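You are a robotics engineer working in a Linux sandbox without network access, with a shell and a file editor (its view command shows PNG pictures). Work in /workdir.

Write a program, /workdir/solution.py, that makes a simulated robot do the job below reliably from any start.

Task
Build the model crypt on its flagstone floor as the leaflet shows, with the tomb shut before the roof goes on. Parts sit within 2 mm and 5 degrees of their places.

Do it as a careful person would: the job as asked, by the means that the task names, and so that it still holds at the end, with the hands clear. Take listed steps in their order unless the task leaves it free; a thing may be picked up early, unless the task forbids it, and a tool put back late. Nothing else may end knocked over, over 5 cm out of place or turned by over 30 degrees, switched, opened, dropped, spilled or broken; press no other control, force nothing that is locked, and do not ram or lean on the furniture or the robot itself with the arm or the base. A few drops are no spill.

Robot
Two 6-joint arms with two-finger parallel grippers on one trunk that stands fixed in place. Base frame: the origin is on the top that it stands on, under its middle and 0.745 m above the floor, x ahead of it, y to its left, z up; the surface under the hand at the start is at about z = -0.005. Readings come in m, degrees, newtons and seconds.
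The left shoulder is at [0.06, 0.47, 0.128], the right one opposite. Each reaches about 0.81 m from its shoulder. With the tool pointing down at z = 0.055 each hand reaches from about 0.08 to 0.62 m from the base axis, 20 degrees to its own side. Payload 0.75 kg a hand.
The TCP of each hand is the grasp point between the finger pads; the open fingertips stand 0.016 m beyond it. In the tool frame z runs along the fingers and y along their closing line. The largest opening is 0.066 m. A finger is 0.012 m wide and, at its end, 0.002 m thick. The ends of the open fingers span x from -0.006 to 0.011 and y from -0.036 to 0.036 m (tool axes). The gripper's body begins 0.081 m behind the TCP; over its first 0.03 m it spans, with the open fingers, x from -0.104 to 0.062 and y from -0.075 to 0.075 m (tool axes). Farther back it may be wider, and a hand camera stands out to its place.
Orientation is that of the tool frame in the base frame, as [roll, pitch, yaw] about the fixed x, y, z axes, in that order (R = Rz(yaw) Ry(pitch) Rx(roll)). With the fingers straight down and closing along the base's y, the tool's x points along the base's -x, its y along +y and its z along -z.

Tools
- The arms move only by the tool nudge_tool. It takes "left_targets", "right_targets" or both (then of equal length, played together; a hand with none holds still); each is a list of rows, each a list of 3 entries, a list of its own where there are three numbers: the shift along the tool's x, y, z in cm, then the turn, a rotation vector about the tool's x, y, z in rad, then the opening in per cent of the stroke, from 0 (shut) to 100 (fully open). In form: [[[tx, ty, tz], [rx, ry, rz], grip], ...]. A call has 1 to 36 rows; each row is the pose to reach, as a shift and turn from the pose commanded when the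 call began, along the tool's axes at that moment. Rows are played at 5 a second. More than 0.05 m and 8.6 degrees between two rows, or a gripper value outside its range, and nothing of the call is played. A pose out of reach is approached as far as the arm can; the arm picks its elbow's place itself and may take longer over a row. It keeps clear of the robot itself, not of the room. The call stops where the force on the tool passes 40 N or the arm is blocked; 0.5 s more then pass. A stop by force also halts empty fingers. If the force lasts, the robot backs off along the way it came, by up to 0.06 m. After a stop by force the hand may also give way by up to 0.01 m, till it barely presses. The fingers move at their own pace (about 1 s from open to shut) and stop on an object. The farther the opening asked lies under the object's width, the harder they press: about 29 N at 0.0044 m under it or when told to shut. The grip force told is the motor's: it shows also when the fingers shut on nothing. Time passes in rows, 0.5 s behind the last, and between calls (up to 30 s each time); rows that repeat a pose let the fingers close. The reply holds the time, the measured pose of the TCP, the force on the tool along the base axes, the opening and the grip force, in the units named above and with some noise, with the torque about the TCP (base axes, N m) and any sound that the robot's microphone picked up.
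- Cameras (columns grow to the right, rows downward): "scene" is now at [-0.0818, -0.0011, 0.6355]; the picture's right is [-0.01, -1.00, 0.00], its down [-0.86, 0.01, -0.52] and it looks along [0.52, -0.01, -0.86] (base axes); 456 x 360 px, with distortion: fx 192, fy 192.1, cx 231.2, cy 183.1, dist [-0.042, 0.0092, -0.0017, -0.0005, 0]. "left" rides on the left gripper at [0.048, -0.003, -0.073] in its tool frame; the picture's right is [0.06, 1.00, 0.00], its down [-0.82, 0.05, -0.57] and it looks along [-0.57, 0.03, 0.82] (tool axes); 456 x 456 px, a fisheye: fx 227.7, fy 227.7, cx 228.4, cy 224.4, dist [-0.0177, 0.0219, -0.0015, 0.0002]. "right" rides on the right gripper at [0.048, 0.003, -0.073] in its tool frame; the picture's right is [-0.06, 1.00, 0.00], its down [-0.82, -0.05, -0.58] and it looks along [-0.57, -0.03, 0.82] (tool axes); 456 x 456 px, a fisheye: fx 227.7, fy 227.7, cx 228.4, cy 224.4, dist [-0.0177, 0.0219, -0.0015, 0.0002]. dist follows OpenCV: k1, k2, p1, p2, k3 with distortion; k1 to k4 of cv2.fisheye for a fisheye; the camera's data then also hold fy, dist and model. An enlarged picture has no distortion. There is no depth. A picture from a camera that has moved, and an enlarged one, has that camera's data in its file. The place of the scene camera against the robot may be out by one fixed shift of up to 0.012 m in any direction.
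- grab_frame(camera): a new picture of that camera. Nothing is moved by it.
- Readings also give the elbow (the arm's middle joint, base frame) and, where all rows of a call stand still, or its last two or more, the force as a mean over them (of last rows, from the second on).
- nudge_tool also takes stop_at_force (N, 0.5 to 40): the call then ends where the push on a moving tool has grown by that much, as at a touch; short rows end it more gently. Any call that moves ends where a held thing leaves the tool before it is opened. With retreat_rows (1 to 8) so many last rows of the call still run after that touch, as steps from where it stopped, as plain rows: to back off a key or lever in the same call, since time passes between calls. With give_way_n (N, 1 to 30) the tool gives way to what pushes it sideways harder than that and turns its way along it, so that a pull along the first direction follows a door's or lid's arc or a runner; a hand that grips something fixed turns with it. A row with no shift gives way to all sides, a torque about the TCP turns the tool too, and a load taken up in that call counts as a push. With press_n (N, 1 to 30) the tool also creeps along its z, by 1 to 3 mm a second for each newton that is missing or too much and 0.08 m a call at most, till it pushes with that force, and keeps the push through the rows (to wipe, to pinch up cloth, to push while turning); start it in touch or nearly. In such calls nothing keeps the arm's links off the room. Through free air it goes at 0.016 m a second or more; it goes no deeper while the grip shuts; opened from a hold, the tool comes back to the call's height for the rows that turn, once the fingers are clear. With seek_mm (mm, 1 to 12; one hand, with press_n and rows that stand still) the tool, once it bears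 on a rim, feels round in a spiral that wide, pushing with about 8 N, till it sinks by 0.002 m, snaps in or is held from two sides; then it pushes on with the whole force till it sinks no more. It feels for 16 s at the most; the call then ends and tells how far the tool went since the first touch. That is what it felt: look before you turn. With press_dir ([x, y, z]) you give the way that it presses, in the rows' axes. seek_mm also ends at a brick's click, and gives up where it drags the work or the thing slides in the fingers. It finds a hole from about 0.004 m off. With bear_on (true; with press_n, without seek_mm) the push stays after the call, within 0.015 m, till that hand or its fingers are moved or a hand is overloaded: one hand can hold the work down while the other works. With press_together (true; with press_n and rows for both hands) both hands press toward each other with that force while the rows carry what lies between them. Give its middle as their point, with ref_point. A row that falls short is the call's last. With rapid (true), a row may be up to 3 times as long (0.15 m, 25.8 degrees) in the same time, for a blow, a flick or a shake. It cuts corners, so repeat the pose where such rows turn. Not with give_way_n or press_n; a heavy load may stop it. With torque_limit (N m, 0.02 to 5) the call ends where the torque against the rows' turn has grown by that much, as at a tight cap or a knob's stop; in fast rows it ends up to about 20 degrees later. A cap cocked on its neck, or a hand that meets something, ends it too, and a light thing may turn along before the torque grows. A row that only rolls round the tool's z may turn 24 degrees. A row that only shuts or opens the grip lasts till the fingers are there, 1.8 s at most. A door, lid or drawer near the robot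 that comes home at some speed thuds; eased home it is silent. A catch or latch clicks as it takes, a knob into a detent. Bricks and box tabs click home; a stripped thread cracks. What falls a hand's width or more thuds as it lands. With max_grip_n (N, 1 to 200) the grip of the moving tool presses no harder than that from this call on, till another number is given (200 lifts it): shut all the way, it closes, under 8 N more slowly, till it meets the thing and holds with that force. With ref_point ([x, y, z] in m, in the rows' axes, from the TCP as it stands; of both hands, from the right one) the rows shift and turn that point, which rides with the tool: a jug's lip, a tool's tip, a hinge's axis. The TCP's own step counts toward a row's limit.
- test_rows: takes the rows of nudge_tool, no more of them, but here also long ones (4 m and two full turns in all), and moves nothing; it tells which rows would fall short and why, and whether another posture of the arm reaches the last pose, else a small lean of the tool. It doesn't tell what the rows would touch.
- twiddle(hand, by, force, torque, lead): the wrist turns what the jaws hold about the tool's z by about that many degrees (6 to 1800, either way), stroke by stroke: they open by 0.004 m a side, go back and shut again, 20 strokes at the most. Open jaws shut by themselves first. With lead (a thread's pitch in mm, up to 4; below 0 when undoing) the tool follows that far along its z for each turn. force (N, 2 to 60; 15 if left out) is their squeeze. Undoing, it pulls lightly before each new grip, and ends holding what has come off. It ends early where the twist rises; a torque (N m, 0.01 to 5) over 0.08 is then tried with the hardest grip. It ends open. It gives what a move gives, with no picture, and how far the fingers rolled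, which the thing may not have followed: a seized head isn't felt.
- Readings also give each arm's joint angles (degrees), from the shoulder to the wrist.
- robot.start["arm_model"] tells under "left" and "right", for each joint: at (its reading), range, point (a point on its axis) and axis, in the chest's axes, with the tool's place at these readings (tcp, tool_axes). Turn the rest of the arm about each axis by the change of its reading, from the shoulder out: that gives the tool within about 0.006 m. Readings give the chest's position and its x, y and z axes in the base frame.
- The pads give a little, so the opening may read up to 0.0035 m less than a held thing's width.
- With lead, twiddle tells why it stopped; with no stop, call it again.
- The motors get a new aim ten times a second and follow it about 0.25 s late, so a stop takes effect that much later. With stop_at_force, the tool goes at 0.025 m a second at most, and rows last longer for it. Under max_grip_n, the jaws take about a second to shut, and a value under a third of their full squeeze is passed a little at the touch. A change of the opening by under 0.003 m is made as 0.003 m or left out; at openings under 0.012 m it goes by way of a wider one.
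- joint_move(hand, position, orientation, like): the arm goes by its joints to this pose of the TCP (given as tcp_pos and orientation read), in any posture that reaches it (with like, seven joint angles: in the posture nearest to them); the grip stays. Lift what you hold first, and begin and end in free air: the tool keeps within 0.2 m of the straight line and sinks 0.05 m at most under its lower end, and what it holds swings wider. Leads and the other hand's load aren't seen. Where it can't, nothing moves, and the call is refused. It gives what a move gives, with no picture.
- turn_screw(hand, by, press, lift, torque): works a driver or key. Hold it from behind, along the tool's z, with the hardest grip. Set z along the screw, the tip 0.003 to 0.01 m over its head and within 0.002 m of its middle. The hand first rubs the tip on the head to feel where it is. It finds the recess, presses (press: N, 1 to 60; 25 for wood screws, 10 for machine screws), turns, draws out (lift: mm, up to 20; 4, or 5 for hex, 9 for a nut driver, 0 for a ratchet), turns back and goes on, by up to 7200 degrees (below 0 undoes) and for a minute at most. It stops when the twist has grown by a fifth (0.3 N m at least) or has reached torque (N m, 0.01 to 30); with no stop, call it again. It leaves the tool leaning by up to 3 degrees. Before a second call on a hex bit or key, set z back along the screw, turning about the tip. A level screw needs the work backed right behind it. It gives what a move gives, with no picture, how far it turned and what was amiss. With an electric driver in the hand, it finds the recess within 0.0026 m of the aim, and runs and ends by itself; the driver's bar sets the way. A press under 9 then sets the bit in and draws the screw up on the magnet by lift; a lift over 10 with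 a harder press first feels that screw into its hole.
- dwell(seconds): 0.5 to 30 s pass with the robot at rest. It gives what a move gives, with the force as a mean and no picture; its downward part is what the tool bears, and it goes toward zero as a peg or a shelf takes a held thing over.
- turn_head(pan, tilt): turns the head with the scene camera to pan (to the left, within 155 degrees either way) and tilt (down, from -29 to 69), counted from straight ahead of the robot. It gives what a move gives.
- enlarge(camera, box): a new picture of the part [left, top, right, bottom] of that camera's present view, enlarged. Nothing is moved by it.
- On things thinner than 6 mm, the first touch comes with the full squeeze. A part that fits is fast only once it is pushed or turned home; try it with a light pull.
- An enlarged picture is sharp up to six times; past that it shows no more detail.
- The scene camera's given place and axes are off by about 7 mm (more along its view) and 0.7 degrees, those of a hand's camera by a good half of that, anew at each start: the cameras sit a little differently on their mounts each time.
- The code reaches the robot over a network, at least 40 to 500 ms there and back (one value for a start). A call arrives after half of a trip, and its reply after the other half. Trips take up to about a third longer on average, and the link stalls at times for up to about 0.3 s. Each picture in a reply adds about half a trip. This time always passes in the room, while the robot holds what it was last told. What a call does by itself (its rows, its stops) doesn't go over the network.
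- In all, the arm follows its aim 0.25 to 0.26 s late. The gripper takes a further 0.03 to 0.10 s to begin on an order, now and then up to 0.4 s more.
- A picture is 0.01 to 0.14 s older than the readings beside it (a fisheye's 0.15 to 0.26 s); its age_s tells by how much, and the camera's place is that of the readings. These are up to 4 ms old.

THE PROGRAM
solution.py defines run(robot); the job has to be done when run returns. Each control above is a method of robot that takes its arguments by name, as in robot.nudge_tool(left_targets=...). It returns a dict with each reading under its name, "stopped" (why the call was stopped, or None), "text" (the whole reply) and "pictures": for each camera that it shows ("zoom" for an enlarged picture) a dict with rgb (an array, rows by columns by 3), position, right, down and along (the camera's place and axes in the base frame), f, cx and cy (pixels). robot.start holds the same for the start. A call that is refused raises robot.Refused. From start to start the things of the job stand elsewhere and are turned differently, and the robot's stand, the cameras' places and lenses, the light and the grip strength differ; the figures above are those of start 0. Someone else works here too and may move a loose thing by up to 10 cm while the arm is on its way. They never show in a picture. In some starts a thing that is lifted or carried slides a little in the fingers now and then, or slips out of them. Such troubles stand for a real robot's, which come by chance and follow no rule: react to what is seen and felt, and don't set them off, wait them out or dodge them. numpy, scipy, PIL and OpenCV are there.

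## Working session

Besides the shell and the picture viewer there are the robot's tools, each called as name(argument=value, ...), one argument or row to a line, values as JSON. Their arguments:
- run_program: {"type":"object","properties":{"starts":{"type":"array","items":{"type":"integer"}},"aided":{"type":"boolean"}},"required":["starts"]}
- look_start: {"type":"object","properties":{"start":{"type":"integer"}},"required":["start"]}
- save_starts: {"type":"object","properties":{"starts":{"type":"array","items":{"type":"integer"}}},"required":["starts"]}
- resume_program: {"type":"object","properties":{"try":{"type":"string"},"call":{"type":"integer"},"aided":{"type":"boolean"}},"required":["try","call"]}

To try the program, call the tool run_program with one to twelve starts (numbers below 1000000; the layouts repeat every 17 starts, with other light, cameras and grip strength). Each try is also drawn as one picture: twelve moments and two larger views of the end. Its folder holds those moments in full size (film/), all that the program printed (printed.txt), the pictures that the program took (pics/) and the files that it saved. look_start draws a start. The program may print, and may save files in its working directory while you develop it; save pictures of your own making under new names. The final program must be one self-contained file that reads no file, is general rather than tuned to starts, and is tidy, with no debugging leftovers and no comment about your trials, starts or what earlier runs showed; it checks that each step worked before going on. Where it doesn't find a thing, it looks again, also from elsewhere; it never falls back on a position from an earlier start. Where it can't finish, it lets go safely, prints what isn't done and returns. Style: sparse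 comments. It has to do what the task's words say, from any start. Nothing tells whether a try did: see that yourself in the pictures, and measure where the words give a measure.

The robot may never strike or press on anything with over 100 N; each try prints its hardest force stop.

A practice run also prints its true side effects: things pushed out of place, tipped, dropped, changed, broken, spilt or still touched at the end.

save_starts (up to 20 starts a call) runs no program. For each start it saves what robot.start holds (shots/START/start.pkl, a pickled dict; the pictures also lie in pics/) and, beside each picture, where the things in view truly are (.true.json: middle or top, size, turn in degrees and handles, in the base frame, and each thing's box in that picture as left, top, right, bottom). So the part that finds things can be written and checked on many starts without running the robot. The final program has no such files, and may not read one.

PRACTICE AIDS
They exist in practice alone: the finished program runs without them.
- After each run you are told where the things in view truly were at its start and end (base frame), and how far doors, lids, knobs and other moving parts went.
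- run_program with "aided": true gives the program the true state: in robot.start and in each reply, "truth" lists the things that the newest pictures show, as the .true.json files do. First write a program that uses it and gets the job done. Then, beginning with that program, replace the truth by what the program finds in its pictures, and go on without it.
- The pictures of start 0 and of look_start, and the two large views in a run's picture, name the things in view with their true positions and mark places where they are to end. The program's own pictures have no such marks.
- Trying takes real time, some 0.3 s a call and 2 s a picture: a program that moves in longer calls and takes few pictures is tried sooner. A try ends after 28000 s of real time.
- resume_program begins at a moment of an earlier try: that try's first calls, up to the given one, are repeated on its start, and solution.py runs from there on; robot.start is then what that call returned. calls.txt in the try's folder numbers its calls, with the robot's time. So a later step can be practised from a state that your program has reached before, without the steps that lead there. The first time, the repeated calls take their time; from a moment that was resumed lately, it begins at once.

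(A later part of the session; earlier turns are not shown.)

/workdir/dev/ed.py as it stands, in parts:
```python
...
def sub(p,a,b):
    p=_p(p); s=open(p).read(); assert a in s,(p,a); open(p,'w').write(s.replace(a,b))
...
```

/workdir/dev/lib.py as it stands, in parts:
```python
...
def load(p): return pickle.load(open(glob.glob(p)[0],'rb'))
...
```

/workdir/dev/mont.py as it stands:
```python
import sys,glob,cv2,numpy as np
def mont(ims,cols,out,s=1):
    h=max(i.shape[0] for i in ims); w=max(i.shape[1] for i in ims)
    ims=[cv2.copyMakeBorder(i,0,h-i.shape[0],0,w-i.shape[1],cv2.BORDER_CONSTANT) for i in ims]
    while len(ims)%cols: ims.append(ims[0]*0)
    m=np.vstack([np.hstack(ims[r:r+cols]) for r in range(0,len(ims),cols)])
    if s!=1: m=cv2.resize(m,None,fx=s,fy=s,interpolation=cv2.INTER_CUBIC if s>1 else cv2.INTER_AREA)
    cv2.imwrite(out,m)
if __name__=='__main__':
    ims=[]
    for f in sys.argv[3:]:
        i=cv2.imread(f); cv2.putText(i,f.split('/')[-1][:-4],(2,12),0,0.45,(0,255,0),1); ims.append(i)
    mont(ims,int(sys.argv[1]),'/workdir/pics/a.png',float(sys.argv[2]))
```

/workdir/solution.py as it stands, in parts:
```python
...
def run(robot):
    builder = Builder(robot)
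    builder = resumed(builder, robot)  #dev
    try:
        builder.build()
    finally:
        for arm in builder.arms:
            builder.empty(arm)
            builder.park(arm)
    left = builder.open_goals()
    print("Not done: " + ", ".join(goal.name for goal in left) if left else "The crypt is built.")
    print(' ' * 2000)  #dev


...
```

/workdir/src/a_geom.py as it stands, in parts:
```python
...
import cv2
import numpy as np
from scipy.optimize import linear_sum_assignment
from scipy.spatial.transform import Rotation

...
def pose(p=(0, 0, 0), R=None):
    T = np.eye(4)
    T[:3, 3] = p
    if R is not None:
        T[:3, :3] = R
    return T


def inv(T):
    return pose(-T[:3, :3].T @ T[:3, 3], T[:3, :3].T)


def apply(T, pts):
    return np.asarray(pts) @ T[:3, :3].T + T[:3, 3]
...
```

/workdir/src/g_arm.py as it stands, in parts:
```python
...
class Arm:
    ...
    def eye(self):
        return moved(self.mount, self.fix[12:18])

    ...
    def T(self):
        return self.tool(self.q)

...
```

```bash
cd /workdir && cat src/d_parts.py src/d_parts2.py; cat dev/lib.py dev/ed.py
```

```text
# ---------------------------------------------------------------- the kit

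SIDES = (-1, 1)
OPENINGS = {"plain wall": None, "window wall": (10, 18), "barred wall": (18, 9), "door wall": (13.5, 0)}


def joint(shape, a, b, normal, width=0.7):
    across = unit(np.cross(normal, np.subtract(b, a)))
    for e in SIDES:
        shape.edge(a + e * across * width / 2, b + e * across * width / 2, normal, dark=-e * across, style=FINE)


def floor_shape():
    s = Shape().box((-110, 110), (-70, 70), (-16, 0), colour="stone")
    s.box((22, 58), (-80, -70), (-16, -6.5), colour="sand")
    for i, j in itertools.product(range(-5, 6), range(-3, 4)):
        s.patch(oblong(18.5, 18.3, 0.3, (i * 19.636, j * 19.43)), inside=-1, style=FINE)
    s.edges = [e for e in s.edges if abs(abs(e[0] + e[3]) / 2 - 0.04) > 0.0112
               or abs(e[1] + e[4]) / 2 > (0.021 if e[0] < 0 else 0.0108)]
    for at in itertools.product((-80, 0, 80), (-40, 40)):
        s.patch(oblong(11.1, 11.1, 0.3, at), inside=1, colour="dark")
    s.patch(oblong(27.6, 47.6, 0.3, (-40, 0)), inside=1)
    s.patch(circle(16.75, 0.3, (40, 0)), inside=1)
    return s.done()


def tomb_shape():
    s = Shape().loft(oblong(23, 43, 0), oblong(26, 46, 2), oblong(26, 46, 20), colour="stone")
    s.patch(oblong(18, 38, 20), inside=1)
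    return s.done()


def lid_shape():
    s = Shape().loft(oblong(28, 48, 7), oblong(28, 48, 15), oblong(19, 39, 18), colour="stone")
    s.loft(oblong(14, 34, 0), oblong(17, 37, 2), oblong(17, 37, 7), skip=(2,))
    s.patch([(6, 0, 18), (0, 14.7, 18), (-6, 0, 18), (0, -14.7, 18)], inside=1, colour="gold")
    return s.done()


def well_shape():
    s = Shape().loft(circle(14.8, 0), circle(16, 1.5), circle(16, 21), circle(15, 22), smooth=True, colour="stone")
    s.patch(circle(11.9, 22), inside=1, colour="water")
    return s.done()


def pillar_shape():
    s = Shape().box((-6, 6), (-6, 6), (0, 56), lines=False, colour="sand")
    for x, y in itertools.product(SIDES, SIDES):
        s.box((x * 3.07, x * 10), (y * 3.07, y * 10), (0, 56), colour="sand")
    for R in (rz(k * math.pi / 2) for k in range(4)):
        for e, z in zip(SIDES, (0, 56)):
            s.edge(R @ (6, -3.07, z), R @ (6, 3.07, z), R @ EX, e * EZ)
            s.edge(R @ (6, e * 3.07, 0), R @ (6, e * 3.07, 56), R @ EX)
            for course in (14, 28, 42):
                joint(s, R @ (10, e * 3.07, course), R @ (10, e * 10, course), R @ EX, 0.5)
    s.loft(oblong(8, 8, -7), oblong(10, 10, -5.5), oblong(10, 10, 0), skip=(2,), colour="sand")
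    return s.loft(circle(4, 56, n=12), circle(4, 61, n=12), circle(3, 63, n=12), smooth=True, colour="sand").done()


def wall_shape(opening=None, gap=0):
    s = Shape().box((-29.3, 29.3), (-4.9, 4.9), (0, 54), colour="stone")
    for e in SIDES:
        s.loft(oblong(2.7, 2.5, 0, (e * 30.65, 0)), *[oblong(4.2, 5, z, (e * 31.4, 0)) for z in (4, 54)], colour="stone")
        if opening:
            half, sill = opening
            s.patch(upright((-half, half), (sill, 45), e * 4.9), e * EY, colour="any")
            s.patch(upright((-half - 3, half + 3), (45, 50), e * 5), e * EY, colour="sand")
        for z, x in itertools.product((9, 18, 27, 36, 45), SIDES):
            start = opening[0] + 3 if opening and z >= opening[1] else gap
            joint(s, (x * start, e * 4.9, z), (x * 29.3, e * 4.9, z), e * EY)
    for x in (-14.8, 0, 14.8):
        joint(s, (x, -4.9, 54), (x, 4.9, 54), EZ)
    return s.done()


def roof_shape():
    s = Shape().box((-52, 52), (-52, 52), (0, 10), colour="stone")
    for i, j in itertools.product(range(-2, 3), repeat=2):
        s.patch(oblong(19.5, 19.5, 10, (i * 20.5, j * 20.5)), inside=-1, style=FINE)
    s.edges = [e for e in s.edges if not (abs(e[0] + e[3]) < 0.025 and abs(abs(e[1] + e[4]) - 0.082) < 0.004)]
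    for y in (-40, 40):
        s.patch(oblong(57.6, 13.4, 10, (0, y)), inside=1)
        for x in (-40, 40):
            s.patch(circle(4.8, 10, (x, y), 12), inside=1, colour="dark")
    return s.loft(oblong(22, 22, 10), oblong(22, 22, 28), oblong(0.2, 0.2, 33), colour="sand").done()


def battlement_shape():
    s = Shape().loft(oblong(54, 10, 0), oblong(56, 12, 1.5), oblong(56, 12, 16), colour="stone")
    for x in (-22, 0, 22):
        s.box((x - 6, x + 6), (-6, 6), (16, 24), colour="stone")
    return s.done()


def brazier_shape():
    s = Shape().loft(circle(10, 0), circle(10, 17.5), smooth=True, skip=(1,), colour="dark")
    s.loft(circle(11, 17.5), circle(11, 22.5), smooth=True, skip=(0,), colour="dark")
    s.patch(circle(4.8, 0, n=12), -EZ, inside=1)
    rings = [circle(r, z, n=8) for r, z in ((5, 22.5), (6.2, 30.7), (0.2, 35.7))]
    return s.loft(*rings, lines=False, colour="flame").done()


def rack_shape(size, places):
    s = Shape().loft(oblong(*size, 0), oblong(*size, 14), colour="sand")
    for at in places:
        s.patch(oblong(12, 12, 14, at), inside=1)
    return s.done()


def leaflet_shape():
    s = Shape()
    rings = [oblong(6, 440, z, (0.36 * z, 0)) for z in range(0, 281, 20)]
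    for pair in zip(rings, rings[1:]):
        s.loft(*pair, lines=False)
    return s.done()


def trunk_shape():
    s = Shape().loft(circle(60, 0), circle(60, 25)).loft(circle(42, 0), circle(42, 600))
    for y in (-470, 470):
        s.box((-150, 167), (y - 110, y + 110), (0, 3)).box((-150, 135), (y - 90, y + 90), (0, 25))
        s.loft(circle(82, 0, (60, y)), circle(82, 85, (60, y))).loft(circle(65, 0, (60, y)), circle(65, 170, (60, y)))
    return s.done()


def finger_shape(width):
    s = Shape()
    for e in SIDES:
        def at(x, y, z):
            return x, e * (width / MM / 2 + y), z

        tip = [at(0.5, 0, 16), at(10.5, 0, 16), at(10.5, 1.8, 16), at(0.5, 1.8, 16)]
        s.loft(tip, [at(-23, 6.5, -49), at(23, 6.5, -49), at(23, 31, -49), at(-23, 31, -49)], lines=False)
        s.edge(tip[0], tip[1], -EZ, dark=e * EY)
        s.edge(tip[0], at(-16.1, 4.6, -30), -EZ, dark=e * EY)
        s.edge(tip[2], at(15.6, 13.5, -10), -EZ, dark=-EX)
    return s.done()


UP = np.eye(3)
ON_SIDE, ON_END, ON_TOP = rx(math.pi / 2), ry(math.pi / 2), rx(math.pi)


class Kind:
    """A sort of thing.

    fold: how often it repeats in a turn about z. rests: how it can lie. twin: a pose that looks much alike.
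    holds: where fingers can pinch it, as axis, point and width in mm, the best first.
    hollows: sockets and slots as x, y, half length, half width and bottom in mm.
    """

    def __init__(self, name, shape, count, fold, rests=(UP,), holds=(), twin=None, hollows=None):
        self.name, self.shape, self.count, self.fold = name, shape, count, fold
        self.rests, self.holds, self.twin, self.hollows = rests, holds, twin, hollows
        self.turns = np.array([pose(R=rz(2 * math.pi * k / fold)) for k in range(fold)])

    def twins(self, T):
        return [np.eye(4)] + [self.twin] * int(self.twin is not None and (T @ self.twin)[2, 2] > -0.8)

    def nearest(self, T, like):
        """Of the poses that are the same as T, the one nearest to like."""
        return max(T @ self.turns, key=lambda X: np.sum(X[:3, :3] * like[:3, :3]))


SOCKETS = list(itertools.product((-80, 0, 80), (-40, 40)))
RACK_SOCKETS = list(itertools.product((-52, 0, 52), (-27.5, 27.5)))
RACK_SLOTS = [(0, -50), (0, 0), (0, 50)]
ROUND = 24

FLOOR = Kind("floor", floor_shape(), 1, 1, twin=pose(R=rz(math.pi)), hollows=[(*at, 8, 8, -7) for at in SOCKETS])
LEAFLET = Kind("leaflet", leaflet_shape(), 1, 1)
PILLAR_RACK = Kind("pillar rack", rack_shape((156, 100), RACK_SOCKETS), 1, 2,
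                   hollows=[(*at, 11, 11, 7) for at in RACK_SOCKETS])
WALL_RACK = Kind("wall rack", rack_shape((96, 145), ()), 2, 2, hollows=[(*at, 41, 12, 6) for at in RACK_SLOTS])
TOMB = Kind("tomb", tomb_shape(), 1, 2, (UP, ON_END, ON_SIDE, ON_TOP), [(EX, (0, 0, 12), 26), (EY, (0, 0, 12), 46)])
LID = Kind("lid", lid_shape(), 1, 2, (UP, ON_END, ON_SIDE, ON_TOP), [(EX, (0, 0, 12), 28), (EY, (0, 0, 12), 48)])
WELL = Kind("well", well_shape(), 1, ROUND, (UP, ON_SIDE, ON_TOP), [(EY, (0, 0, 13), 32)])
PILLAR = Kind("pillar", pillar_shape(), 6, 4, (ON_SIDE, UP), [(EY, (0, 0, z), 20) for z in (37, 27, 47)],
              pose((0, 0, 0.056), ON_TOP))
WALL = Kind("wall", wall_shape(gap=21), 6, 2, (UP, ON_SIDE, ON_END),
            [(EY, (x, 0, 45), 10) for x in (0, -16, 16)] + [(e * EZ, (0, 0, 27), 54) for e in SIDES],
            pose((0, 0, 0.054), ON_TOP))
ROOF = Kind("roof", roof_shape(), 1, 2, holds=[(EX, (0, 0, 18), 22), (EY, (0, 0, 18), 22)],
            twin=pose(R=rz(math.pi / 2)), hollows=[(0, y, 31, 9, 6) for y in (-40, 40)])
BATTLEMENT = Kind("battlement", battlement_shape(), 2, 2, (UP, ON_SIDE, ON_TOP, ON_END),
                  [(EY, (0, 0, 13), 12), (EX, (0, 0, 13), 56)])
BRAZIER = Kind("brazier", brazier_shape(), 2, ROUND, (UP, ON_SIDE), [(EY, (0, 0, 14), 21.5)])
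PARTS = (ROOF, WALL, BATTLEMENT, TOMB, LID, WELL, BRAZIER, PILLAR)
TRUNK = trunk_shape()
WALL_SHAPES = {name: wall_shape(opening) for name, opening in OPENINGS.items()}


class Thing:
    """L is the spread of its pose T; goal is set while it sits in its place."""

    def __init__(self, kind, T, L):
        self.kind, self.shape, self.name, self.T, self.L = kind, kind.shape, kind.name, T, L
        self.score, self.goal, self.tries = 0.0, None, 0

    @property
    def middle(self):
        return apply(self.T, self.shape.middle)


class Goal:
    """A part's place on the floor, how far above it the part first engages, and the places that guide it."""

    def __init__(self, name, at, entry, hosts=(), turn=0):
        self.name, self.entry, self.hosts = name, entry * MM, hosts
        self.T = pose(np.multiply(at, MM), rz(turn * DEG))


def leaflet_steps():
    """The floor's x runs from the tomb to the well, and its doorstep is at -y."""
    tomb = Goal("tomb", (-40, 0, -4), 4.3)
    pillars = {at: Goal("pillar", (*at, 0), 7.3) for at in SOCKETS}

    def around(*at):
        return [goal for socket, goal in pillars.items() if math.dist(socket, at) < 60]

    def wall(name, x, y):
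        return Goal(name + " wall", (x, y, 0), 56, around(x, y), 0 if y else 90)

    roof = Goal("roof", (-40, 0, 56), 7, around(-40, 0))
    return [[tomb, Goal("well", (40, 0, -4), 4.3)],
            [Goal("lid", (-40, 0, 9), 7, [tomb])],
            list(pillars.values()),
            [wall("plain", -40, 40), wall("window", 40, 40)],
            [wall("window", -80, 0), wall("plain", 80, 0)],
            [wall("barred", -40, -40), wall("door", 40, -40)],
            [roof],
            [Goal("battlement", (-40, y, 62), 4, [roof]) for y in (-40, 40)],
            [Goal("brazier", (80, y, 56), 7, around(80, y)) for y in (-40, 40)]]


STEPS = leaflet_steps()
GOALS = sum(STEPS, [])
import os; os.environ["OMP_NUM_THREADS"]=os.environ["OPENBLAS_NUM_THREADS"]="1"
import glob,pickle,sys,time
for _f in sorted(glob.glob('/workdir/src/*.py')): exec(compile(open(_f).read(),_f,'exec'))
np.set_printoptions(linewidth=200,suppress=True,precision=2)
from mont import mont
def load(p): return pickle.load(open(glob.glob(p)[0],'rb'))
def save(rgb,name='a',s=1):
    if s!=1: rgb=cv2.resize(rgb,None,fx=s,fy=s,interpolation=cv2.INTER_CUBIC if s>1 else cv2.INTER_AREA)
    cv2.imwrite(f'/workdir/pics/{name}.png',rgb[...,::-1] if rgb.ndim==3 else rgb)
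def draw(view,items,s=2,cover=(),img=None,crop=None,gain=1):
    im=cv2.resize(np.clip(view.rgb*float(gain),0,255).astype(np.uint8),None,fx=s,fy=s,interpolation=cv2.INTER_CUBIC) if img is None else img
    allp=[]
    for k,(sh,T) in enumerate(items):
        eye=view.T[:3,3]
        m=sh.seen(apply(inv(T),eye),2.5*norm(T[:3,3]-eye)/view.f); pts=apply(T,m[:,:3])
        for o,P,g in cover: pts=pts[~o.hides(apply(inv(P),eye),apply(inv(P),pts),g)]
        uv=(view.project(pts)+.5)*s-.5; allp.append(uv)
        for u,v in uv.round().astype(int):
            if 0<=u<im.shape[1] and 0<=v<im.shape[0]: im[v,u]=[(255,0,0),(0,255,0),(255,0,255),(255,255,0)][k%4]
    if crop:
        p=np.concatenate(allp); c=((p.min(0)+p.max(0))/2-crop/2).astype(int); c=np.clip(c,0,np.maximum(np.array(im.shape[1::-1])-crop,0))
        im=im[c[1]:c[1]+crop,c[0]:c[0]+crop]
    return np.ascontiguousarray(im)
def show(ims,cols,name='a',s=1): mont([np.ascontiguousarray(i[...,::-1]) for i in ims],cols,f'/workdir/pics/{name}.png',s)
def rd(r,h): return pose(r[h+'_tcp_pos'],Rotation.from_euler('xyz',r[h+'_orientation'],degrees=True).as_matrix())
def bundle(build,par,free,obs,iters=(3,2,1.5,1,1,.8),prior=1.5):
    """obs: list of [T,L,sights]; estimates par[free]."""
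    import copy
    p0=dict(par)
    for blur in iters:
        sh=build(**par); alts=[build(**dict(par,**{k:par[k]+0.01})) for k in free]
        E0=np.array(sh.edges); H=np.eye(len(free))/prior**2; b=np.array([p0[k]-par[k] for k in free])/prior**2; back=[]
        for o in obs:
            T,L,sights=o; A=0; B=0
            for v,cover in sights:
                e=Edges(v,sh,T,int(3*blur+2),cover,3000)
                if e.n<8: continue
                P=e.marks[:,:3]; d=E0[:,3:6]-E0[:,:3]; t=np.clip(np.einsum('nek,ek->ne',P[:,None]-E0[:,:3],d)/np.sum(d*d,1),0,1)
                i=norm(E0[:,:3]+t[...,None]*d-P[:,None]).argmin(1); t=t[np.arange(e.n),i][:,None]
                Jp=np.array([np.sum((((np.array(a.edges)-E0)[i,:3]*(1-t)+(np.array(a.edges)-E0)[i,3:6]*t)@T[:3,:3].T)*e.J[:,:3],1)/0.01 for a in alts]).T
                e.J=np.c_[e.J@L,Jp]; h,g=e.equations(np.zeros(e.J.shape[1]),blur); A=A+h/(2*blur)**2; B=B+g/(2*blur)**2
            n=L.shape[1]; K=np.linalg.inv(A[:n,:n]+np.eye(n))
            H+=A[n:,n:]-A[n:,:n]@K@A[:n,n:]; b+=B[n:]-A[n:,:n]@K@B[:n]; back.append((K,A[:n,n:],B[:n]))
        dp=np.linalg.solve(H,b)
        for k,d in zip(free,dp): par[k]+=d
        for o,(K,C,B) in zip(obs,back): o[0]=moved(o[0],o[1]@K@(B-C@dp))
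    sd=np.sqrt(np.diag(np.linalg.inv(H)))
    print(' '.join('%s=%.2f(%.2f)'%(k,par[k],s) for k,s in zip(free,sd)))
    return build(**par)
def mkview(d):
    v=View(dict(rgb=d['rgb'],f=d['f'],cx=d['c'][0],cy=d['c'][1],position=d['T'][:3,3],right=d['T'][:3,0],down=d['T'][:3,1],along=d['T'][:3,2])); v.q=d.get('q'); return v
U=np.r_[[MM]*3,[DEG]*3]
import glob
def _p(p): return glob.glob('/workdir/src/'+p+'*.py')[0] if '/' not in p and '.' not in p else p
def sub(p,a,b):
    p=_p(p); s=open(p).read(); assert a in s,(p,a); open(p,'w').write(s.replace(a,b))
def span(p,a,z,b):
    p=_p(p); s=open(p).read(); i=s.index(a); j=s.index(z,i) if z else len(s); open(p,'w').write(s[:i]+b+s[j:])
```

```bash
cd /workdir && cat src/c_shape.py; grep -v '  lower\|  settle\|neighbour' runs/014_start103/printed.txt | cut -c1-170 | head -150
```

```text
# ---------------------------------------------------------------- shapes

FINE, CREASE, OUTLINE = -1, 0, 1
COLOURS = ("stone", "sand", "dark", "flame", "water", "gold", "mat", "any", "shaded stone", "shaded sand")


def shaded(colour, normal):
    """Stone and sand look darker and warmer on faces that don't look up."""
    return (colour + 8 * np.isin(colour, (0, 1)) * (normal[:, 2] < 0.6)).astype(int)


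class Shape:
    """Convex solids and visible edges, given in mm and kept in m."""

    def __init__(self):
        self.planes, self.corners, self.edges, self.spots, self.cache = [], [], [], np.zeros((0, 7)), {}

    def edge(self, a, b, n1=EZ, n2=None, dark=(0, 0, 0), style=CREASE):
        """dark points to the darker side if that is known."""
        self.edges.append(np.r_[np.multiply(a, MM), np.multiply(b, MM), n1, n1 if n2 is None else n2, dark, style])

    def patch(self, ring, normal=EZ, inside=0, colour=None, style=CREASE):
        """A flat outline whose inside is darker (1), lighter (-1) or either (0)."""
        ring = np.array(ring, float)
        for a, b in zip(ring, np.roll(ring, -1, 0)):
            side = unit(np.cross(normal, b - a))
            self.edge(a, b, normal, dark=side * inside * np.sign(side @ (ring.mean(0) - a)), style=style)
        if colour:
            self.paint(ring, normal, colour)

    def paint(self, ring, normal, colour):
        """Spreads spots of a colour over a face, in place of those that were there."""
        sides = np.roll(ring, -1, 0) - ring
        inward = unit(np.cross(normal, sides))
        inward *= np.sign(np.sum(inward * (ring.mean(0) - ring), 1))[:, None]

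        def depth(pts):
            return (pts @ inward.T - np.sum(inward * ring, 1)).min(1) - 3 * np.abs((pts - ring[0]) @ normal)

        reach = norm(ring - ring.mean(0)).max()
        steps = np.arange(-12, 13) * max(2.5, reach / 12)
        u = unit(sides[np.argmax(norm(sides))])
        pts = (ring.mean(0) + steps[:, None, None] * u + steps[:, None] * np.cross(normal, u)).reshape(-1, 3)
        pts = pts[depth(pts) > 0.9]
        fresh = np.c_[pts * MM, np.tile(np.r_[normal, COLOURS.index(colour)], (len(pts), 1))]
        self.spots = np.r_[self.spots[depth(self.spots[:, :3] / MM) < -1.5], fresh]

    def loft(self, *rings, colour=None, smooth=False, lines=True, skip=()):
        """The convex solid through rings of equally many corners; skip lists rings that show no edge."""
        rings = np.array(rings, float)
        middle, n = rings.mean((0, 1)), rings.shape[1]

        def face(pts):
            normal = unit(np.cross(pts - pts[0], np.roll(pts, -1, 0) - pts[0]).sum(0))
            normal *= np.sign(normal @ (pts.mean(0) - middle))
            planes.append(np.r_[normal, (rings @ normal).max() * MM])
            if colour:
                self.paint(pts, normal, colour)
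            return normal

        planes = []
        bands = [[face(rings[0])] * n]
        for a, b in zip(rings, rings[1:]):
            bands.append([face(np.array([a[i - 1], a[i], b[i], b[i - 1]])) for i in range(n)])
        bands.append([face(rings[-1])] * n)
        for k, i in itertools.product(range(len(rings) * lines), range(n)):
            if k not in skip:
                soft = bands[k][i] @ bands[k + 1][i] > 0.85
                self.edge(rings[k, i - 1], rings[k, i], bands[k][i], bands[k + 1][i], style=OUTLINE * soft)
            if k:
                self.edge(rings[k - 1, i], rings[k, i], bands[k][i], bands[k][(i + 1) % n], style=OUTLINE * smooth)
        self.planes.append(np.array(planes))
        self.corners.append(rings.reshape(-1, 3) * MM)
        return self

    def box(self, x, y, z, **how):
        return self.loft(*[[(x[0], y[0], h), (x[1], y[0], h), (x[1], y[1], h), (x[0], y[1], h)] for h in z], **how)

    def done(self):
        self.vertices = np.concatenate(self.corners)
        self.low, self.high = self.vertices.min(0), self.vertices.max(0)
        self.middle, self.radius = (self.low + self.high) / 2, norm(self.high - self.low) / 2
        return self

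    def marks(self, spacing):
        """Points along the edges: place, tangent, both face normals, dark side, style."""
        level = round(2 * math.log2(max(spacing, 0.4 * MM) / MM))
        if level not in self.cache:
            e = np.array(self.edges)
            count = np.maximum(np.round(norm(e[:, 3:6] - e[:, :3]) / (MM * 2 ** (level / 2))), 1).astype(int)
            t = np.concatenate([(np.arange(n) + 0.5) / n for n in count])[:, None]
            e = np.repeat(e, count, 0)
            self.cache[level] = np.c_[e[:, :3] * (1 - t) + e[:, 3:6] * t, unit(e[:, 3:6] - e[:, :3]), e[:, 6:]]
        return self.cache[level]

    def hides(self, eye, pts, grow=-0.08 * MM):
        """Which of the points lie behind this shape as seen from eye (all in its own frame)."""
        d = pts - eye
        t = np.clip(d @ (self.middle - eye) / np.sum(d * d, 1), 0, 1)
        near = np.flatnonzero(norm(eye + d * t[:, None] - self.middle) < self.radius + abs(grow))
        hidden = np.zeros(len(pts), bool)
        for planes in self.planes if len(near) else ():
            room = (planes[:, 3] + grow - planes[:, :3] @ eye)[:, None]
            rate = planes[:, :3] @ d[near].T + 1e-15
            t = room / rate
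            hidden[near] |= np.where(rate < 0, t, 0).max(0) < np.where(rate > 0, t, 1).min(0)
        return hidden

    def distance(self, pts):
        """A lower bound of each point's distance from the shape; negative inside."""
        return np.min([(p[:, :3] @ pts.T - p[:, 3:]).max(0) for p in self.planes], 0)

    def seen(self, eye, spacing):
        m = self.marks(spacing)
        sight = unit(eye - m[:, :3])
        a, b = np.sum(sight * m[:, 6:9], 1), np.sum(sight * m[:, 9:12], 1)
        m = m[np.where(m[:, 15] == OUTLINE, a * b < 0, np.maximum(a, b) > 0.1)]
        return m[~self.hides(eye, m[:, :3])]

    def spots_seen(self, eye):
        s = self.spots[np.sum(unit(eye - self.spots[:, :3]) * self.spots[:, 3:6], 1) > 0.25]
        return s[~self.hides(eye, s[:, :3])]

    def sketch(self, sight, R):
        """64 marks and 32 spots that show when the shape is turned by R: offset, tangent, colour or -1."""
        key = tuple(np.round(5 * unit(sight @ R)))
        if key not in self.cache:
            eye = sight @ R + self.middle
            marks, spots = self.seen(eye, self.radius / 14), self.spots_seen(eye)
            marks, spots = thinned(marks[marks[:, 15] != FINE], 64), thinned(spots[np.argsort(spots[:, 6])], 32)
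            rows = np.zeros((96, 7)) - np.eye(7)[6]
            rows[:len(marks), :6] = np.c_[marks[:, :3] - self.middle, marks[:, 3:6]]
            rows[64:64 + len(spots)] = np.c_[spots[:, :3] - self.middle, spots[:, 3:]]
            self.cache[key] = rows
        rows = self.cache[key]
        ways = rows[:, 3:6] @ R.T
        return np.c_[rows[:, :3] @ R.T, ways * (rows[:, 6:] < 0), shaded(rows[:, 6], ways)]


def thinned(rows, count):
    return rows[np.linspace(0, len(rows) - 1, min(count, len(rows))).astype(int)]


def oblong(w, d, z, at=(0, 0)):
    return [(at[0] + x * w / 2, at[1] + y * d / 2, z) for x, y in ((-1, -1), (1, -1), (1, 1), (-1, 1))]


def circle(r, z, at=(0, 0), n=24):
    return [(at[0] + r * math.cos(a), at[1] + r * math.sin(a), z) for a in np.arange(n) * 2 * math.pi / n]


def upright(x, z, y):
    return [(x[0], y, z[0]), (x[1], y, z[0]), (x[1], y, z[1]), (x[0], y, z[1])]
9 survey 15 {} [('barred wall', 0.43)]
36 cal right 0.70 [7.0 1.3 2.5 0.0 0.1 -2.7]
44 cal right 0.65 [2.5 0.9 0.6 0.0 0.3 0.0]
48 cal right 0.66 [0.1 -0.1 0.4 -0.0 0.1 -0.0]
58 cal right 0.66 [0.2 -1.3 -0.6 -0.1 0.0 -0.1]
63 cal right 0.63 [0.1 0.6 0.6 0.0 0.1 -0.0]
63 tips 0.66 [-1.8 0.3 1.3] [-1.3 -4.9 -1.6 0.0 -0.0 0.0 0.4 -0.1 0.2 0.5 -0.0 -2.4 0.3 -3.2 0.9 -0.1 -0.1 -0.0]
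72 cal left 0.59 [1.3 -3.6 3.4 -1.1 1.8 1.4]
80 cal left 0.56 [4.5 4.3 -0.1 -0.1 -1.0 0.5]
84 cal left 0.54 [1.0 -1.4 1.6 -0.8 -0.3 -0.7]
95 cal left 0.54 [-0.6 1.8 -1.2 -0.1 0.1 0.3]
99 cal left 0.53 [1.0 -0.0 0.5 0.2 0.2 0.1]
99 tips 0.75 [-2.0 -0.3 0.4] [-9.1 -1.7 -4.1 -0.0 0.0 0.1 -0.5 0.2 -0.8 2.2 0.7 0.5 0.9 2.6 0.9 0.2 -0.7 -0.0]
99 LEG left tomb to [-40.0 0.0 -4.0] 0.32 [20.1 20.0]
104 identify tomb 0.87 [0.87] 1.00 [1.9 1.7 -0.5 0.2 0.8 0.1] k2
107   down 0 0.75 [0.3 -0.2 -0.5 0.1 -0.6 -0.1] [1.2 0.2 1.3 0.0 -0.1 0.0]
110   grip 25.10 [0.5 0.6 0.8 -0.2 -0.5 0.2]
116   hold [0.7, 0.7] 0.93 [-0.9 0.0 -0.3 0.1 -0.7 0.1] [0.3 0.2 0.1 0.6 0.8 0.1] k3
116   floor 0.86 0.22 [-1.1 0.8 -2.0 0.1 0.2 -0.0]
122 INSERTED tomb 1
126   floor 0.84 0.31 [-0.2 0.0 0.6 0.1 0.0 0.0]
126   seated tomb 0.82 0.83 1.00 [0.6 0.4 0.1] [0.6 -0.1 -0.7 0.7 -0.3 0.0]
126 LEG left well to [40.0 0.0 -4.0] 0.14 [19.8 20.2]
132 identify well 0.69 [0.75] 0.87 [2.2 1.3 0.2 0.1 0.1 5.3] k5
135   down 0 0.81 [-0.3 -0.3 0.3 -0.0 -0.1 0.7] [2.1 -0.9 0.5 -0.3 -0.2 0.2]
138   grip 30.60 [1.4 -0.3 0.7 0.1 0.1 -0.6]
143   hold [0.61, 0.61] 0.95 [-0.4 -0.0 0.3 0.5 0.6 -0.2] [0.3 0.3 0.1 0.8 0.9 0.7] k6
143   floor 0.85 0.19 [0.2 0.2 -0.7 0.1 -0.2 -0.0]
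149 INSERTED well 1
153   floor 0.83 0.28 [-0.2 0.1 0.3 0.0 -0.0 -0.0]
153   seated well 0.57 0.57 1.00 [0.7 0.3 0.1] [0.5 -0.7 0.5 -0.7 -0.0 0.5]
153 LEG left lid to [-40.0 0.0 9.0] 1.03 [20.3 19.7]
158 identify lid 0.62 [0.62] 1.00 [2.9 1.2 -1.1 -0.3 0.6 0.2] k8
161   down 0 0.58 [0.2 0.3 -1.3 0.3 -0.0 -0.0] [0.6 -0.7 -0.1 -0.4 0.1 0.1]
163   grip 27.00 [-0.5 0.6 1.4 -0.0 -0.7 0.2]
172   hold [0.52, 0.52] 0.90 [-0.5 0.0 -1.1 0.2 -0.3 0.2] [0.1 0.2 0.1 0.2 0.4 0.2] k9
172   floor 0.83 0.36 [-0.1 -0.5 -0.2 -0.2 0.0 0.1]
176 INSERTED lid 1
180   floor 0.81 0.47 [0.3 0.1 0.4 -0.0 -0.0 0.0]
180   seated lid 0.51 0.51 1.00 [1.1 0.3 0.4] [0.7 -1.6 1.7 -3.3 0.2 0.4]
180 LEG left pillar to [-80.0 -40.0 0.0] 0.08 [19.8 20.0]
185 identify pillar 0.55 [0.55] 1.00 [-0.2 -1.0 0.5 -0.4 -0.1 -1.2] k11
188   down 0 0.50 [0.2 -0.4 0.0 0.4 0.2 -0.0] [1.4 -0.5 0.4 -0.1 0.1 0.2]
190   grip 19.40 [0.6 -0.9 0.2 -0.1 0.5 0.3]
194   hold [0.51, 0.51] 1.00 [-1.0 -0.5 0.0 0.9 -0.0 -0.3] [0.2 0.1 0.2 0.1 0.3 0.4] k12
194   floor 0.80 0.31 [0.7 -0.3 -0.2 -0.0 -0.1 0.1]
210 INSERTED pillar 2
214   floor 0.80 0.26 [0.5 0.3 1.5 -0.0 -0.2 -0.3]
214   seated pillar 0.48 0.50 0.99 [0.7 0.1 0.5] [2.1 0.3 -2.0 0.1 -0.8 -0.1]
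214 LEG right pillar to [-80.0 40.0 0.0] 0.25 [32.4 30.1]
225 identify pillar 0.62 [0.63] 1.00 [-2.2 -1.0 -2.0 -2.5 0.4 -1.0] k14
228   down 0 0.58 [0.4 -0.1 1.3 -0.3 -0.3 -0.2] [0.2 0.5 0.5 0.1 -0.1 0.1]
230   grip 19.40 [0.0 0.0 -0.9 0.3 0.4 0.2]
234   hold [0.61, 0.61] 1.00 [0.0 0.4 -0.1 -0.4 0.7 0.9] [0.1 0.2 0.2 0.4 0.1 0.6] k15
234   floor 0.70 0.47 [-0.8 -0.9 0.3 -0.1 0.3 0.2]
243 INSERTED pillar 1
248   floor 0.71 0.50 [0.1 -0.0 0.9 0.0 0.0 0.0]
248   seated pillar 0.63 0.64 0.99 [0.1 0.2 0.3] [-0.1 0.9 -1.0 0.1 0.0 0.2]
248 LEG left pillar to [0.0 -40.0 0.0] 0.07 [0.5 0.0]
256 identify pillar 0.44 [0.44] 0.99 [1.0 -0.2 -0.3 -0.7 0.1 -0.2] k17
260   down 0 0.41 [0.2 -0.1 0.5 0.2 0.1 -0.2] [-0.2 -0.4 -0.2 0.0 0.1 -0.0]
262   grip 19.40 [-0.5 0.2 -0.7 -0.2 0.1 0.2]
267   hold [0.44, 0.44] 1.00 [-0.5 0.6 -0.2 -0.8 -0.1 -0.1] [0.1 0.1 0.2 0.2 0.1 0.2] k18
267   floor 0.78 0.33 [-0.2 1.2 -2.8 0.1 -0.1 0.0]
275 INSERTED pillar 1
280   floor 0.74 0.52 [-0.1 0.2 0.3 0.0 -0.0 0.0]
280   seated pillar 0.43 0.45 0.99 [0.2 0.2 0.5] [-0.1 -0.6 -1.7 0.4 -0.1 -0.4]
280 LEG left pillar to [80.0 -40.0 0.0] 0.04 [10.5 10.1]
284 identify pillar 0.43 [0.43] 0.95 [0.9 -0.5 0.7 -0.4 -0.6 -0.0] k20
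288   down 0 0.41 [-0.5 -0.1 -0.9 -0.0 0.4 -0.2] [0.4 -1.2 1.1 0.1 -0.0 -0.4]
292   grip 19.40 [0.6 0.8 0.8 0.0 0.1 0.2]
295   hold [0.43, 0.43] 0.98 [0.2 0.5 -0.3 -0.6 0.3 0.3] [0.1 0.1 0.2 0.1 0.1 0.2] k21
295   floor 0.81 0.19 [0.4 0.0 0.5 -0.1 -0.1 -0.0]
308 INSERTED pillar 2
312   floor 0.77 0.34 [0.0 -0.1 -0.1 0.1 -0.1 0.0]
312   seated pillar 0.41 0.42 0.99 [0.4 0.1 0.1] [0.3 -0.3 -1.1 0.2 -0.1 -0.2]
312 LEG left pillar to [0.0 40.0 0.0] 0.09 [20.0 19.9]
316 identify pillar 0.54 [0.54] 1.00 [-0.7 -0.3 1.1 -0.1 -0.1 0.0] k23
319   down 0 0.50 [0.4 -0.4 -0.8 0.1 0.1 -0.3] [0.1 -1.2 1.4 -0.1 -0.0 -0.4]
322   grip 19.40 [0.4 0.7 0.4 -0.1 0.1 -0.1]
326   hold [0.52, 0.52] 1.00 [-0.2 -0.7 -0.0 1.2 0.8 -0.2] [0.1 0.2 0.2 0.3 0.1 0.4] k24
326   floor 0.75 0.36 [-0.9 -0.1 -0.6 0.0 0.4 -0.0]
336   hold [0.5, 0.5] 1.00 [0.2 0.0 -0.1 -0.1 0.2 0.1] [0.1 0.2 0.2 0.3 0.1 0.4] k25
336   floor 0.72 0.35 [-0.1 -0.3 -0.0 -0.0 0.0 0.0]
349 INSERTED pillar 4
353   floor 0.75 0.37 [0.0 0.2 0.3 0.0 -0.0 -0.0]
353   seated pillar 0.51 0.51 0.99 [0.2 0.0 0.3] [-0.0 0.1 0.1 -0.3 0.1 -0.2]
353 LEG left pillar to [80.0 40.0 0.0] 1.31 [30.2 60.0]
361 identify pillar 0.58 [0.58, 0.52] 1.00 [1.2 1.1 -0.6 -2.2 -2.7 0.1] k27
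365   down 0 0.49 [0.0 -0.3 0.6 -0.3 0.2 -0.2] [-0.3 -3.1 1.0 -0.7 0.2 -0.1]
367   grip 19.20 [-1.5 2.1 0.9 -0.2 -0.1 0.3]
377   hold [0.47, 0.47] 0.99 [0.4 0.5 0.6 -0.5 1.0 -0.4] [0.1 0.1 0.2 0.1 0.1 0.2] k28
377   floor 0.76 0.15 [1.5 -0.7 1.5 -0.3 -0.6 -0.1]
383 INSERTED pillar 1
387   floor 0.78 0.32 [-0.3 -0.1 -0.1 -0.0 0.1 -0.0]
387   seated pillar 0.49 0.53 0.99 [0.4 0.2 0.4] [1.7 -0.2 -2.0 0.1 -0.6 0.5]
387 LEG left plain wall to [-40.0 40.0 0.0] 0.96 [29.3 30.5]
393 identify plain wall 0.53 [0.57] 1.00 [5.9 -3.1 -4.8 -4.4 -5.1 0.7] k30
401   down 1 0.50 [-2.2 2.8 1.8 2.9 2.1 0.1] [0.9 -1.6 0.5 -0.3 0.0 -0.2]
404   grip 8.90 [1.9 -1.7 0.5 2.1 3.2 1.3]
409   hold [0.49, 0.48] 0.95 [-1.1 -0.3 0.3 0.4 -0.6 0.5] [0.4 1.1 0.2 1.2 0.4 0.1] k31
409   floor 0.79 0.18 [-0.7 0.8 -2.5 0.3 0.3 0.1]
421   hold [0.48, 0.48] 0.94 [-0.6 -0.2 -0.1 0.1 -0.7 0.0] [0.3 1.2 0.2 1.2 0.4 0.1] k32
421   floor 0.80 0.16 [0.2 -0.3 0.3 0.0 0.1 0.3]
432   hold [0.48, 0.48] 0.94 [-0.1 -0.1 -0.0 0.1 -0.1 0.0] [0.3 1.2 0.2 1.2 0.4 0.1] k33
432   floor 0.80 0.16 [-0.1 0.2 0.3 0.1 0.1 -0.2]
445 INSERTED plain wall 5
449   floor 0.76 0.27 [-0.1 0.1 0.3 -0.0 -0.0 -0.0]
449   seated plain wall 0.60 0.63 0.98 [0.3 0.2 0.3] [0.5 -0.3 -1.6 0.1 -0.9 0.1]
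449 LEG left window wall to [40.0 40.0 0.0] 0.27 [9.5 10.0]
454 identify window wall 0.54 [0.53] 0.93 [1.9 -0.2 -0.9 -0.5 0.4 0.1] k35
458   down 0 0.53 [-0.0 -1.0 -0.6 -0.5 0.4 -0.1] [0.0 0.1 0.3 -0.0 -0.1 -0.1]
460   grip 8.90 [-0.6 0.2 1.0 0.5 -0.5 -0.1]
465   hold [0.48, 0.48] 0.94 [-0.9 0.5 0.1 -0.5 -0.6 0.3] [0.5 0.2 0.3 0.2 0.3 0.1] k36
465   floor 0.65 0.44 [-0.2 0.4 -0.3 0.2 -0.1 0.1]
483 INSERTED window wall 2
488   floor 0.66 0.44 [0.4 -0.5 3.7 -0.2 -0.1 0.0]
488   seated window wall 0.58 0.60 0.49 [0.7 0.0 0.4] [0.1 1.3 -1.9 0.6 0.6 0.2]
488 LEG right window wall to [-80.0 0.0 0.0] 3.06 [38.2 40.1]
500 identify window wall 0.59 [0.6] 0.94 [-5.1 -1.7 0.1 -0.1 5.8 1.3] k38
507   down 1 0.62 [0.7 3.7 -2.3 2.2 -0.4 -0.2] [-0.6 0.5 -0.1 0.2 -0.2 0.3]
510   grip 9.30 [-2.1 0.2 0.4 0.6 -2.4 -0.0]
514   hold [0.68, 0.69] 0.99 [-1.2 0.0 0.1 -0.2 -0.7 0.1] [0.4 0.8 0.5 0.6 0.3 0.5] k39
514   floor 0.53 0.38 [0.5 -0.8 -1.6 -0.4 0.1 -0.2]
534 INSERTED window wall 2
538   floor 0.59 0.29 [-0.3 -0.2 0.4 -0.0 0.1 0.0]
538   seated window wall 0.68 0.70 0.47 [0.5 0.0 0.1] [0.1 0.9 -1.4 -0.1 0.3 0.1]
538 LEG right plain wall to [80.0 0.0 0.0] 0.37 [9.3 9.6]
542 identify plain wall 0.54 [0.54] 0.91 [-3.8 1.2 -2.3 1.9 4.2 0.7] k41
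545   down 0 0.56 [-0.3 0.1 0.4 0.1 0.2 0.4] [0.1 0.3 0.8 -0.1 0.1 -0.4]
547   grip 8.90 [0.3 0.2 0.3 -0.3 -0.2 -0.8]
551   hold [0.52, 0.52] 0.98 [-1.2 -0.4 -0.9 0.3 -0.8 -0.6] [0.2 0.3 0.2 0.2 0.2 0.1] k42
551   floor 0.73 0.44 [-0.1 -1.3 -2.0 0.2 0.0 -0.0]
563   hold [0.55, 0.55] 0.99 [1.8 -0.2 -0.5 0.2 2.2 0.3] [0.2 0.2 0.2 0.2 0.2 0.1] k43
563   floor 0.75 0.39 [-0.1 0.5 1.3 0.1 -0.0 0.0]
579   hold [0.49, 0.49] 0.76 [-0.0 0.7 -0.2 -0.8 -0.2 0.2] [0.4 0.7 0.4 0.4 0.4 0.2] k44
579   floor 0.75 0.34 [-0.0 0.0 -0.3 -0.0 0.1 -0.0]
585 INSERTED plain wall 5
590   floor 0.76 0.36 [0.7 0.3 -0.6 0.0 -0.1 0.0]
590   seated plain wall 0.58 0.63 0.58 [1.0 0.9 0.9] [-0.1 0.9 -0.6 0.1 0.8 -0.2]
590 LEG left barred wall to [-40.0 -40.0 0.0] 0.17 [8.8 5.7]
600 identify barred wall 0.56 [0.56] 0.91 [-0.7 -1.4 1.6 -1.8 1.2 0.4] k46
603   down 0 0.58 [0.1 0.0 -0.3 0.1 0.1 0.0] [-0.5 0.8 -1.1 -0.0 -0.3 0.1]
605   grip 8.90 [-1.0 0.6 -0.6 0.4 0.2 -0.0]
610   hold [0.44, 0.44] 0.98 [-0.1 2.2 -1.2 -2.5 0.7 0.6] [0.2 0.2 0.2 0.2 0.2 0.1] k47
610   floor 0.67 0.28 [-0.4 1.1 -3.1 0.1 0.1 0.1]
628 INSERTED barred wall 1
632   floor 0.67 0.29 [0.7 -1.7 -3.9 -0.0 -0.1 0.0]
632   seated barred wall 0.33 0.55 0.65 [6.6 5.2 1.5] [-7.3 -2.4 7.8 0.4 1.4 0.1]
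632 REDO barred wall [6.6 5.2 1.5]
```

```bash
cd /workdir/dev && cat > t1.py <<'E'
from lib import *
for f in sorted(glob.glob('../runs/014_start103/cp*.pkl')):
    arms,things,bench,lens=pickle.load(open(f,'rb'))
    R=things[0][2][:3,:3]
    print(f[-14:], np.abs(R.T@R-np.eye(3)).max())
E
python3 t1.py
```

```text
/cp00098.8.pkl 6.529843557135297e-18
/cp00126.2.pkl 4.440892098500626e-16
/cp00153.2.pkl 3.552713678800501e-15
/cp00180.5.pkl 3.175237850427948e-14
/cp00214.0.pkl 2.871036741680655e-13
/cp00247.6.pkl 2.5848212459322895e-12
/cp00279.8.pkl 2.3262503034970905e-11
/cp00312.3.pkl 2.0936230527013322e-10
/cp00353.4.pkl 5.652781798204387e-09
/cp00387.4.pkl 5.0875037516107113e-08
/cp00449.3.pkl 4.1208865737552e-06
/cp00487.9.pkl 3.708860229756361e-05
/cp00537.8.pkl 0.0003338479002514827
/cp00589.6.pkl 0.0274131275972076
/cp00631.9.pkl 0.2762130603371744
/cp00662.7.pkl 0.6305083984234601
/cp00704.9.pkl 1.669790716324151
```

```bash
cd /workdir/dev && python3 - <<'E'
from ed import *
sub('a_geom','''def inv(T):
    return pose(-T[:3, :3].T @ T[:3, 3], T[:3, :3].T)


''','')
sub('a_geom','import numpy as np\n','import numpy as np\nfrom numpy.linalg import inv\n')
E
cd .. && sed -i 's/np\.linalg\.inv(/inv(/g' src/*.py; awk '$1>=194 && $1<=210 || $1>=326 && $1<=349 || $1>=409 && $1<=483' runs/014_start103/printed.txt | grep 'lower\|settle\|INS\|floor' | cut -c1-70
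```

```text
194   floor 0.80 0.31 [0.7 -0.3 -0.2 -0.0 -0.1 0.1]
196   settle [-1.4 0.4 -1.3 0.2 0.3 0.0]
197   settle [-1.4 1.1 -1.6 0.4 0.3 0.1]
198   settle [-1.2 -0.5 -2.9 -0.1 0.2 -0.1]
200   lower 0.90 [-0.1 -0.9 6.7 -0.3 -0.1 -0.1]
201   settle [-2.8 1.0 -1.8 0.4 0.7 0.1]
202   settle [-1.7 1.0 -3.0 0.2 0.2 -0.0]
204   settle [-1.2 -0.7 1.2 -0.2 0.2 0.1]
205   lower 5.01 [-0.3 -0.9 6.7 -0.1 -0.1 -0.0]
207   lower 0.72 [1.7 0.0 3.0 -0.2 -0.3 0.1]
208   lower -2.50 [1.9 -0.3 -0.6 -0.2 -0.2 0.2]
210   lower -4.50 [1.5 -0.0 -1.1 -0.3 -0.5 -0.0]
210 INSERTED pillar 2
326   floor 0.75 0.36 [-0.9 -0.1 -0.6 0.0 0.4 -0.0]
327   settle [-2.4 0.4 -2.4 0.3 0.3 -0.2]
328   settle [-1.2 1.5 -1.5 0.6 0.0 -0.2]
330   settle [-1.3 1.0 -2.6 0.7 0.3 -0.2]
332   lower 1.18 [0.3 -0.9 5.4 -0.1 0.1 -0.2]
333   settle [0.6 0.3 0.5 0.1 -0.3 -0.1]
334   lower 4.29 [0.9 -0.9 6.5 0.0 0.0 0.1]
336   lower 0.55 [0.9 -1.6 6.9 -0.3 0.0 0.2]
336   floor 0.72 0.35 [-0.1 -0.3 -0.0 -0.0 0.0 0.0]
338   settle [0.1 1.1 -2.6 0.4 0.3 -0.0]
339   settle [0.6 -0.9 0.6 -0.3 0.0 -0.1]
341   lower 4.35 [1.9 -1.3 7.3 -0.3 -0.2 -0.1]
342   lower 1.27 [2.6 -2.0 7.3 -0.7 -0.5 -0.2]
344   settle [0.5 1.4 -0.6 0.4 -0.1 0.1]
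345   settle [1.0 -0.9 0.4 -0.2 -0.2 0.3]
346   settle [-1.2 1.0 -0.0 0.3 0.3 -0.0]
348   lower 3.79 [-0.3 -0.9 2.6 0.1 0.4 -0.1]
349   lower -2.50 [-0.4 -1.1 0.9 0.1 -0.1 -0.1]
349 INSERTED pillar 4
409   floor 0.79 0.18 [-0.7 0.8 -2.5 0.3 0.3 0.1]
411   settle [-0.2 -0.3 0.4 0.1 0.2 -0.3]
413   lower 52.86 [-0.2 -0.5 55.7 -0.1 0.1 -0.0]
415   lower 49.67 [-0.1 -0.1 54.5 -0.3 -0.0 0.1]
416   settle [-0.4 -1.2 -0.7 0.0 0.4 -0.1]
417   settle [0.1 -0.8 0.9 -0.2 0.1 0.0]
419   lower 53.35 [-0.2 -0.2 55.1 0.0 0.1 0.2]
421   lower 49.09 [0.5 0.0 53.4 -0.4 -0.2 0.3]
421   floor 0.80 0.16 [0.2 -0.3 0.3 0.0 0.1 0.3]
422   settle [0.8 0.8 -0.7 -0.2 -0.0 0.3]
424   settle [0.3 -0.0 0.6 -0.2 0.1 0.3]
425   lower 53.08 [0.1 0.5 53.0 -0.2 -0.0 0.1]
427   lower 47.02 [0.8 -0.8 52.7 -0.3 -0.9 0.1]
430   lower 48.91 [-0.4 -0.8 52.7 -0.4 0.1 0.1]
432   lower 46.70 [-0.4 -0.8 52.4 -0.3 -0.5 0.0]
432   floor 0.80 0.16 [-0.1 0.2 0.3 0.1 0.1 -0.2]
435   lower 48.50 [0.4 0.6 48.5 -0.0 0.0 0.1]
437   lower 38.48 [-0.2 1.3 34.8 0.4 0.3 0.4]
439   lower 24.81 [0.3 0.9 26.2 -0.2 -0.2 0.4]
441   lower 16.22 [-1.2 1.3 13.0 0.1 0.3 0.2]
443   lower 2.99 [-0.9 0.7 1.5 0.0 0.2 -0.2]
444   lower -2.50 [-0.5 0.3 -0.9 -0.1 0.1 -0.1]
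445   lower -4.50 [-0.5 0.0 -0.9 -0.2 -0.1 0.2]
445 INSERTED plain wall 5
449   floor 0.76 0.27 [-0.1 0.1 0.3 -0.0 -0.0 -0.0]
465   floor 0.65 0.44 [-0.2 0.4 -0.3 0.2 -0.1 0.1]
466   settle [-0.5 -1.0 2.4 -0.1 0.1 -0.1]
467   settle [0.4 -0.9 0.3 -0.1 -0.1 0.3]
469   lower 52.81 [-0.2 -0.5 54.8 -0.1 -0.0 -0.0]
471   lower 48.82 [0.9 -0.4 54.7 -0.4 -0.3 -0.0]
472   settle [0.8 -0.1 -0.5 0.0 -0.1 0.1]
474   lower 52.02 [-0.7 0.4 51.7 -0.2 0.3 0.2]
475   lower 45.68 [-0.5 0.6 42.1 0.1 0.3 -0.0]
477   lower 32.10 [0.7 1.0 31.0 0.2 -0.1 0.3]
479   lower 20.96 [-0.0 0.6 18.5 0.0 0.1 -0.0]
481   lower 8.50 [0.1 1.0 7.5 0.1 0.1 0.1]
483   lower -2.49 [0.8 0.8 -0.4 -0.0 -0.2 0.1]
483 INSERTED window wall 2
```

```bash
cd /workdir/dev && python3 - <<'E'
from ed import *
sub('i_build',"    print(' ' * 2000)  #dev\n","")
open('/workdir/src/z_dev.py','a').write('''_run = run  #dev
def run(robot):  #dev
    import traceback  #dev
    try: _run(robot)  #dev
    except Exception: print(traceback.format_exc())  #dev
    print(' ' * 2000)  #dev
''')
E
cd .. && tail -12 src/z_dev.py | cut -c1-100 && cat src/*.py > solution.py && python3 -c "import solution"
```

```text
        b.bench.__dict__.update(bench)  #dev
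        for kind, name, T, L, goal in things:  #dev
            t = Thing({k.name: k for k in PARTS + (FLOOR, LEAFLET, PILLAR_RACK, WALL_RACK)}[kind], T
            t.name, t.shape, t.goal = name, WALL_SHAPES.get(name, t.shape), None if goal is None els
            b.bench.things.append(t)  #dev
    return b  #dev
_run = run  #dev
def run(robot):  #dev
    import traceback  #dev
    try: _run(robot)  #dev
    except Exception: print(traceback.format_exc())  #dev
    print(' ' * 2000)  #dev
```

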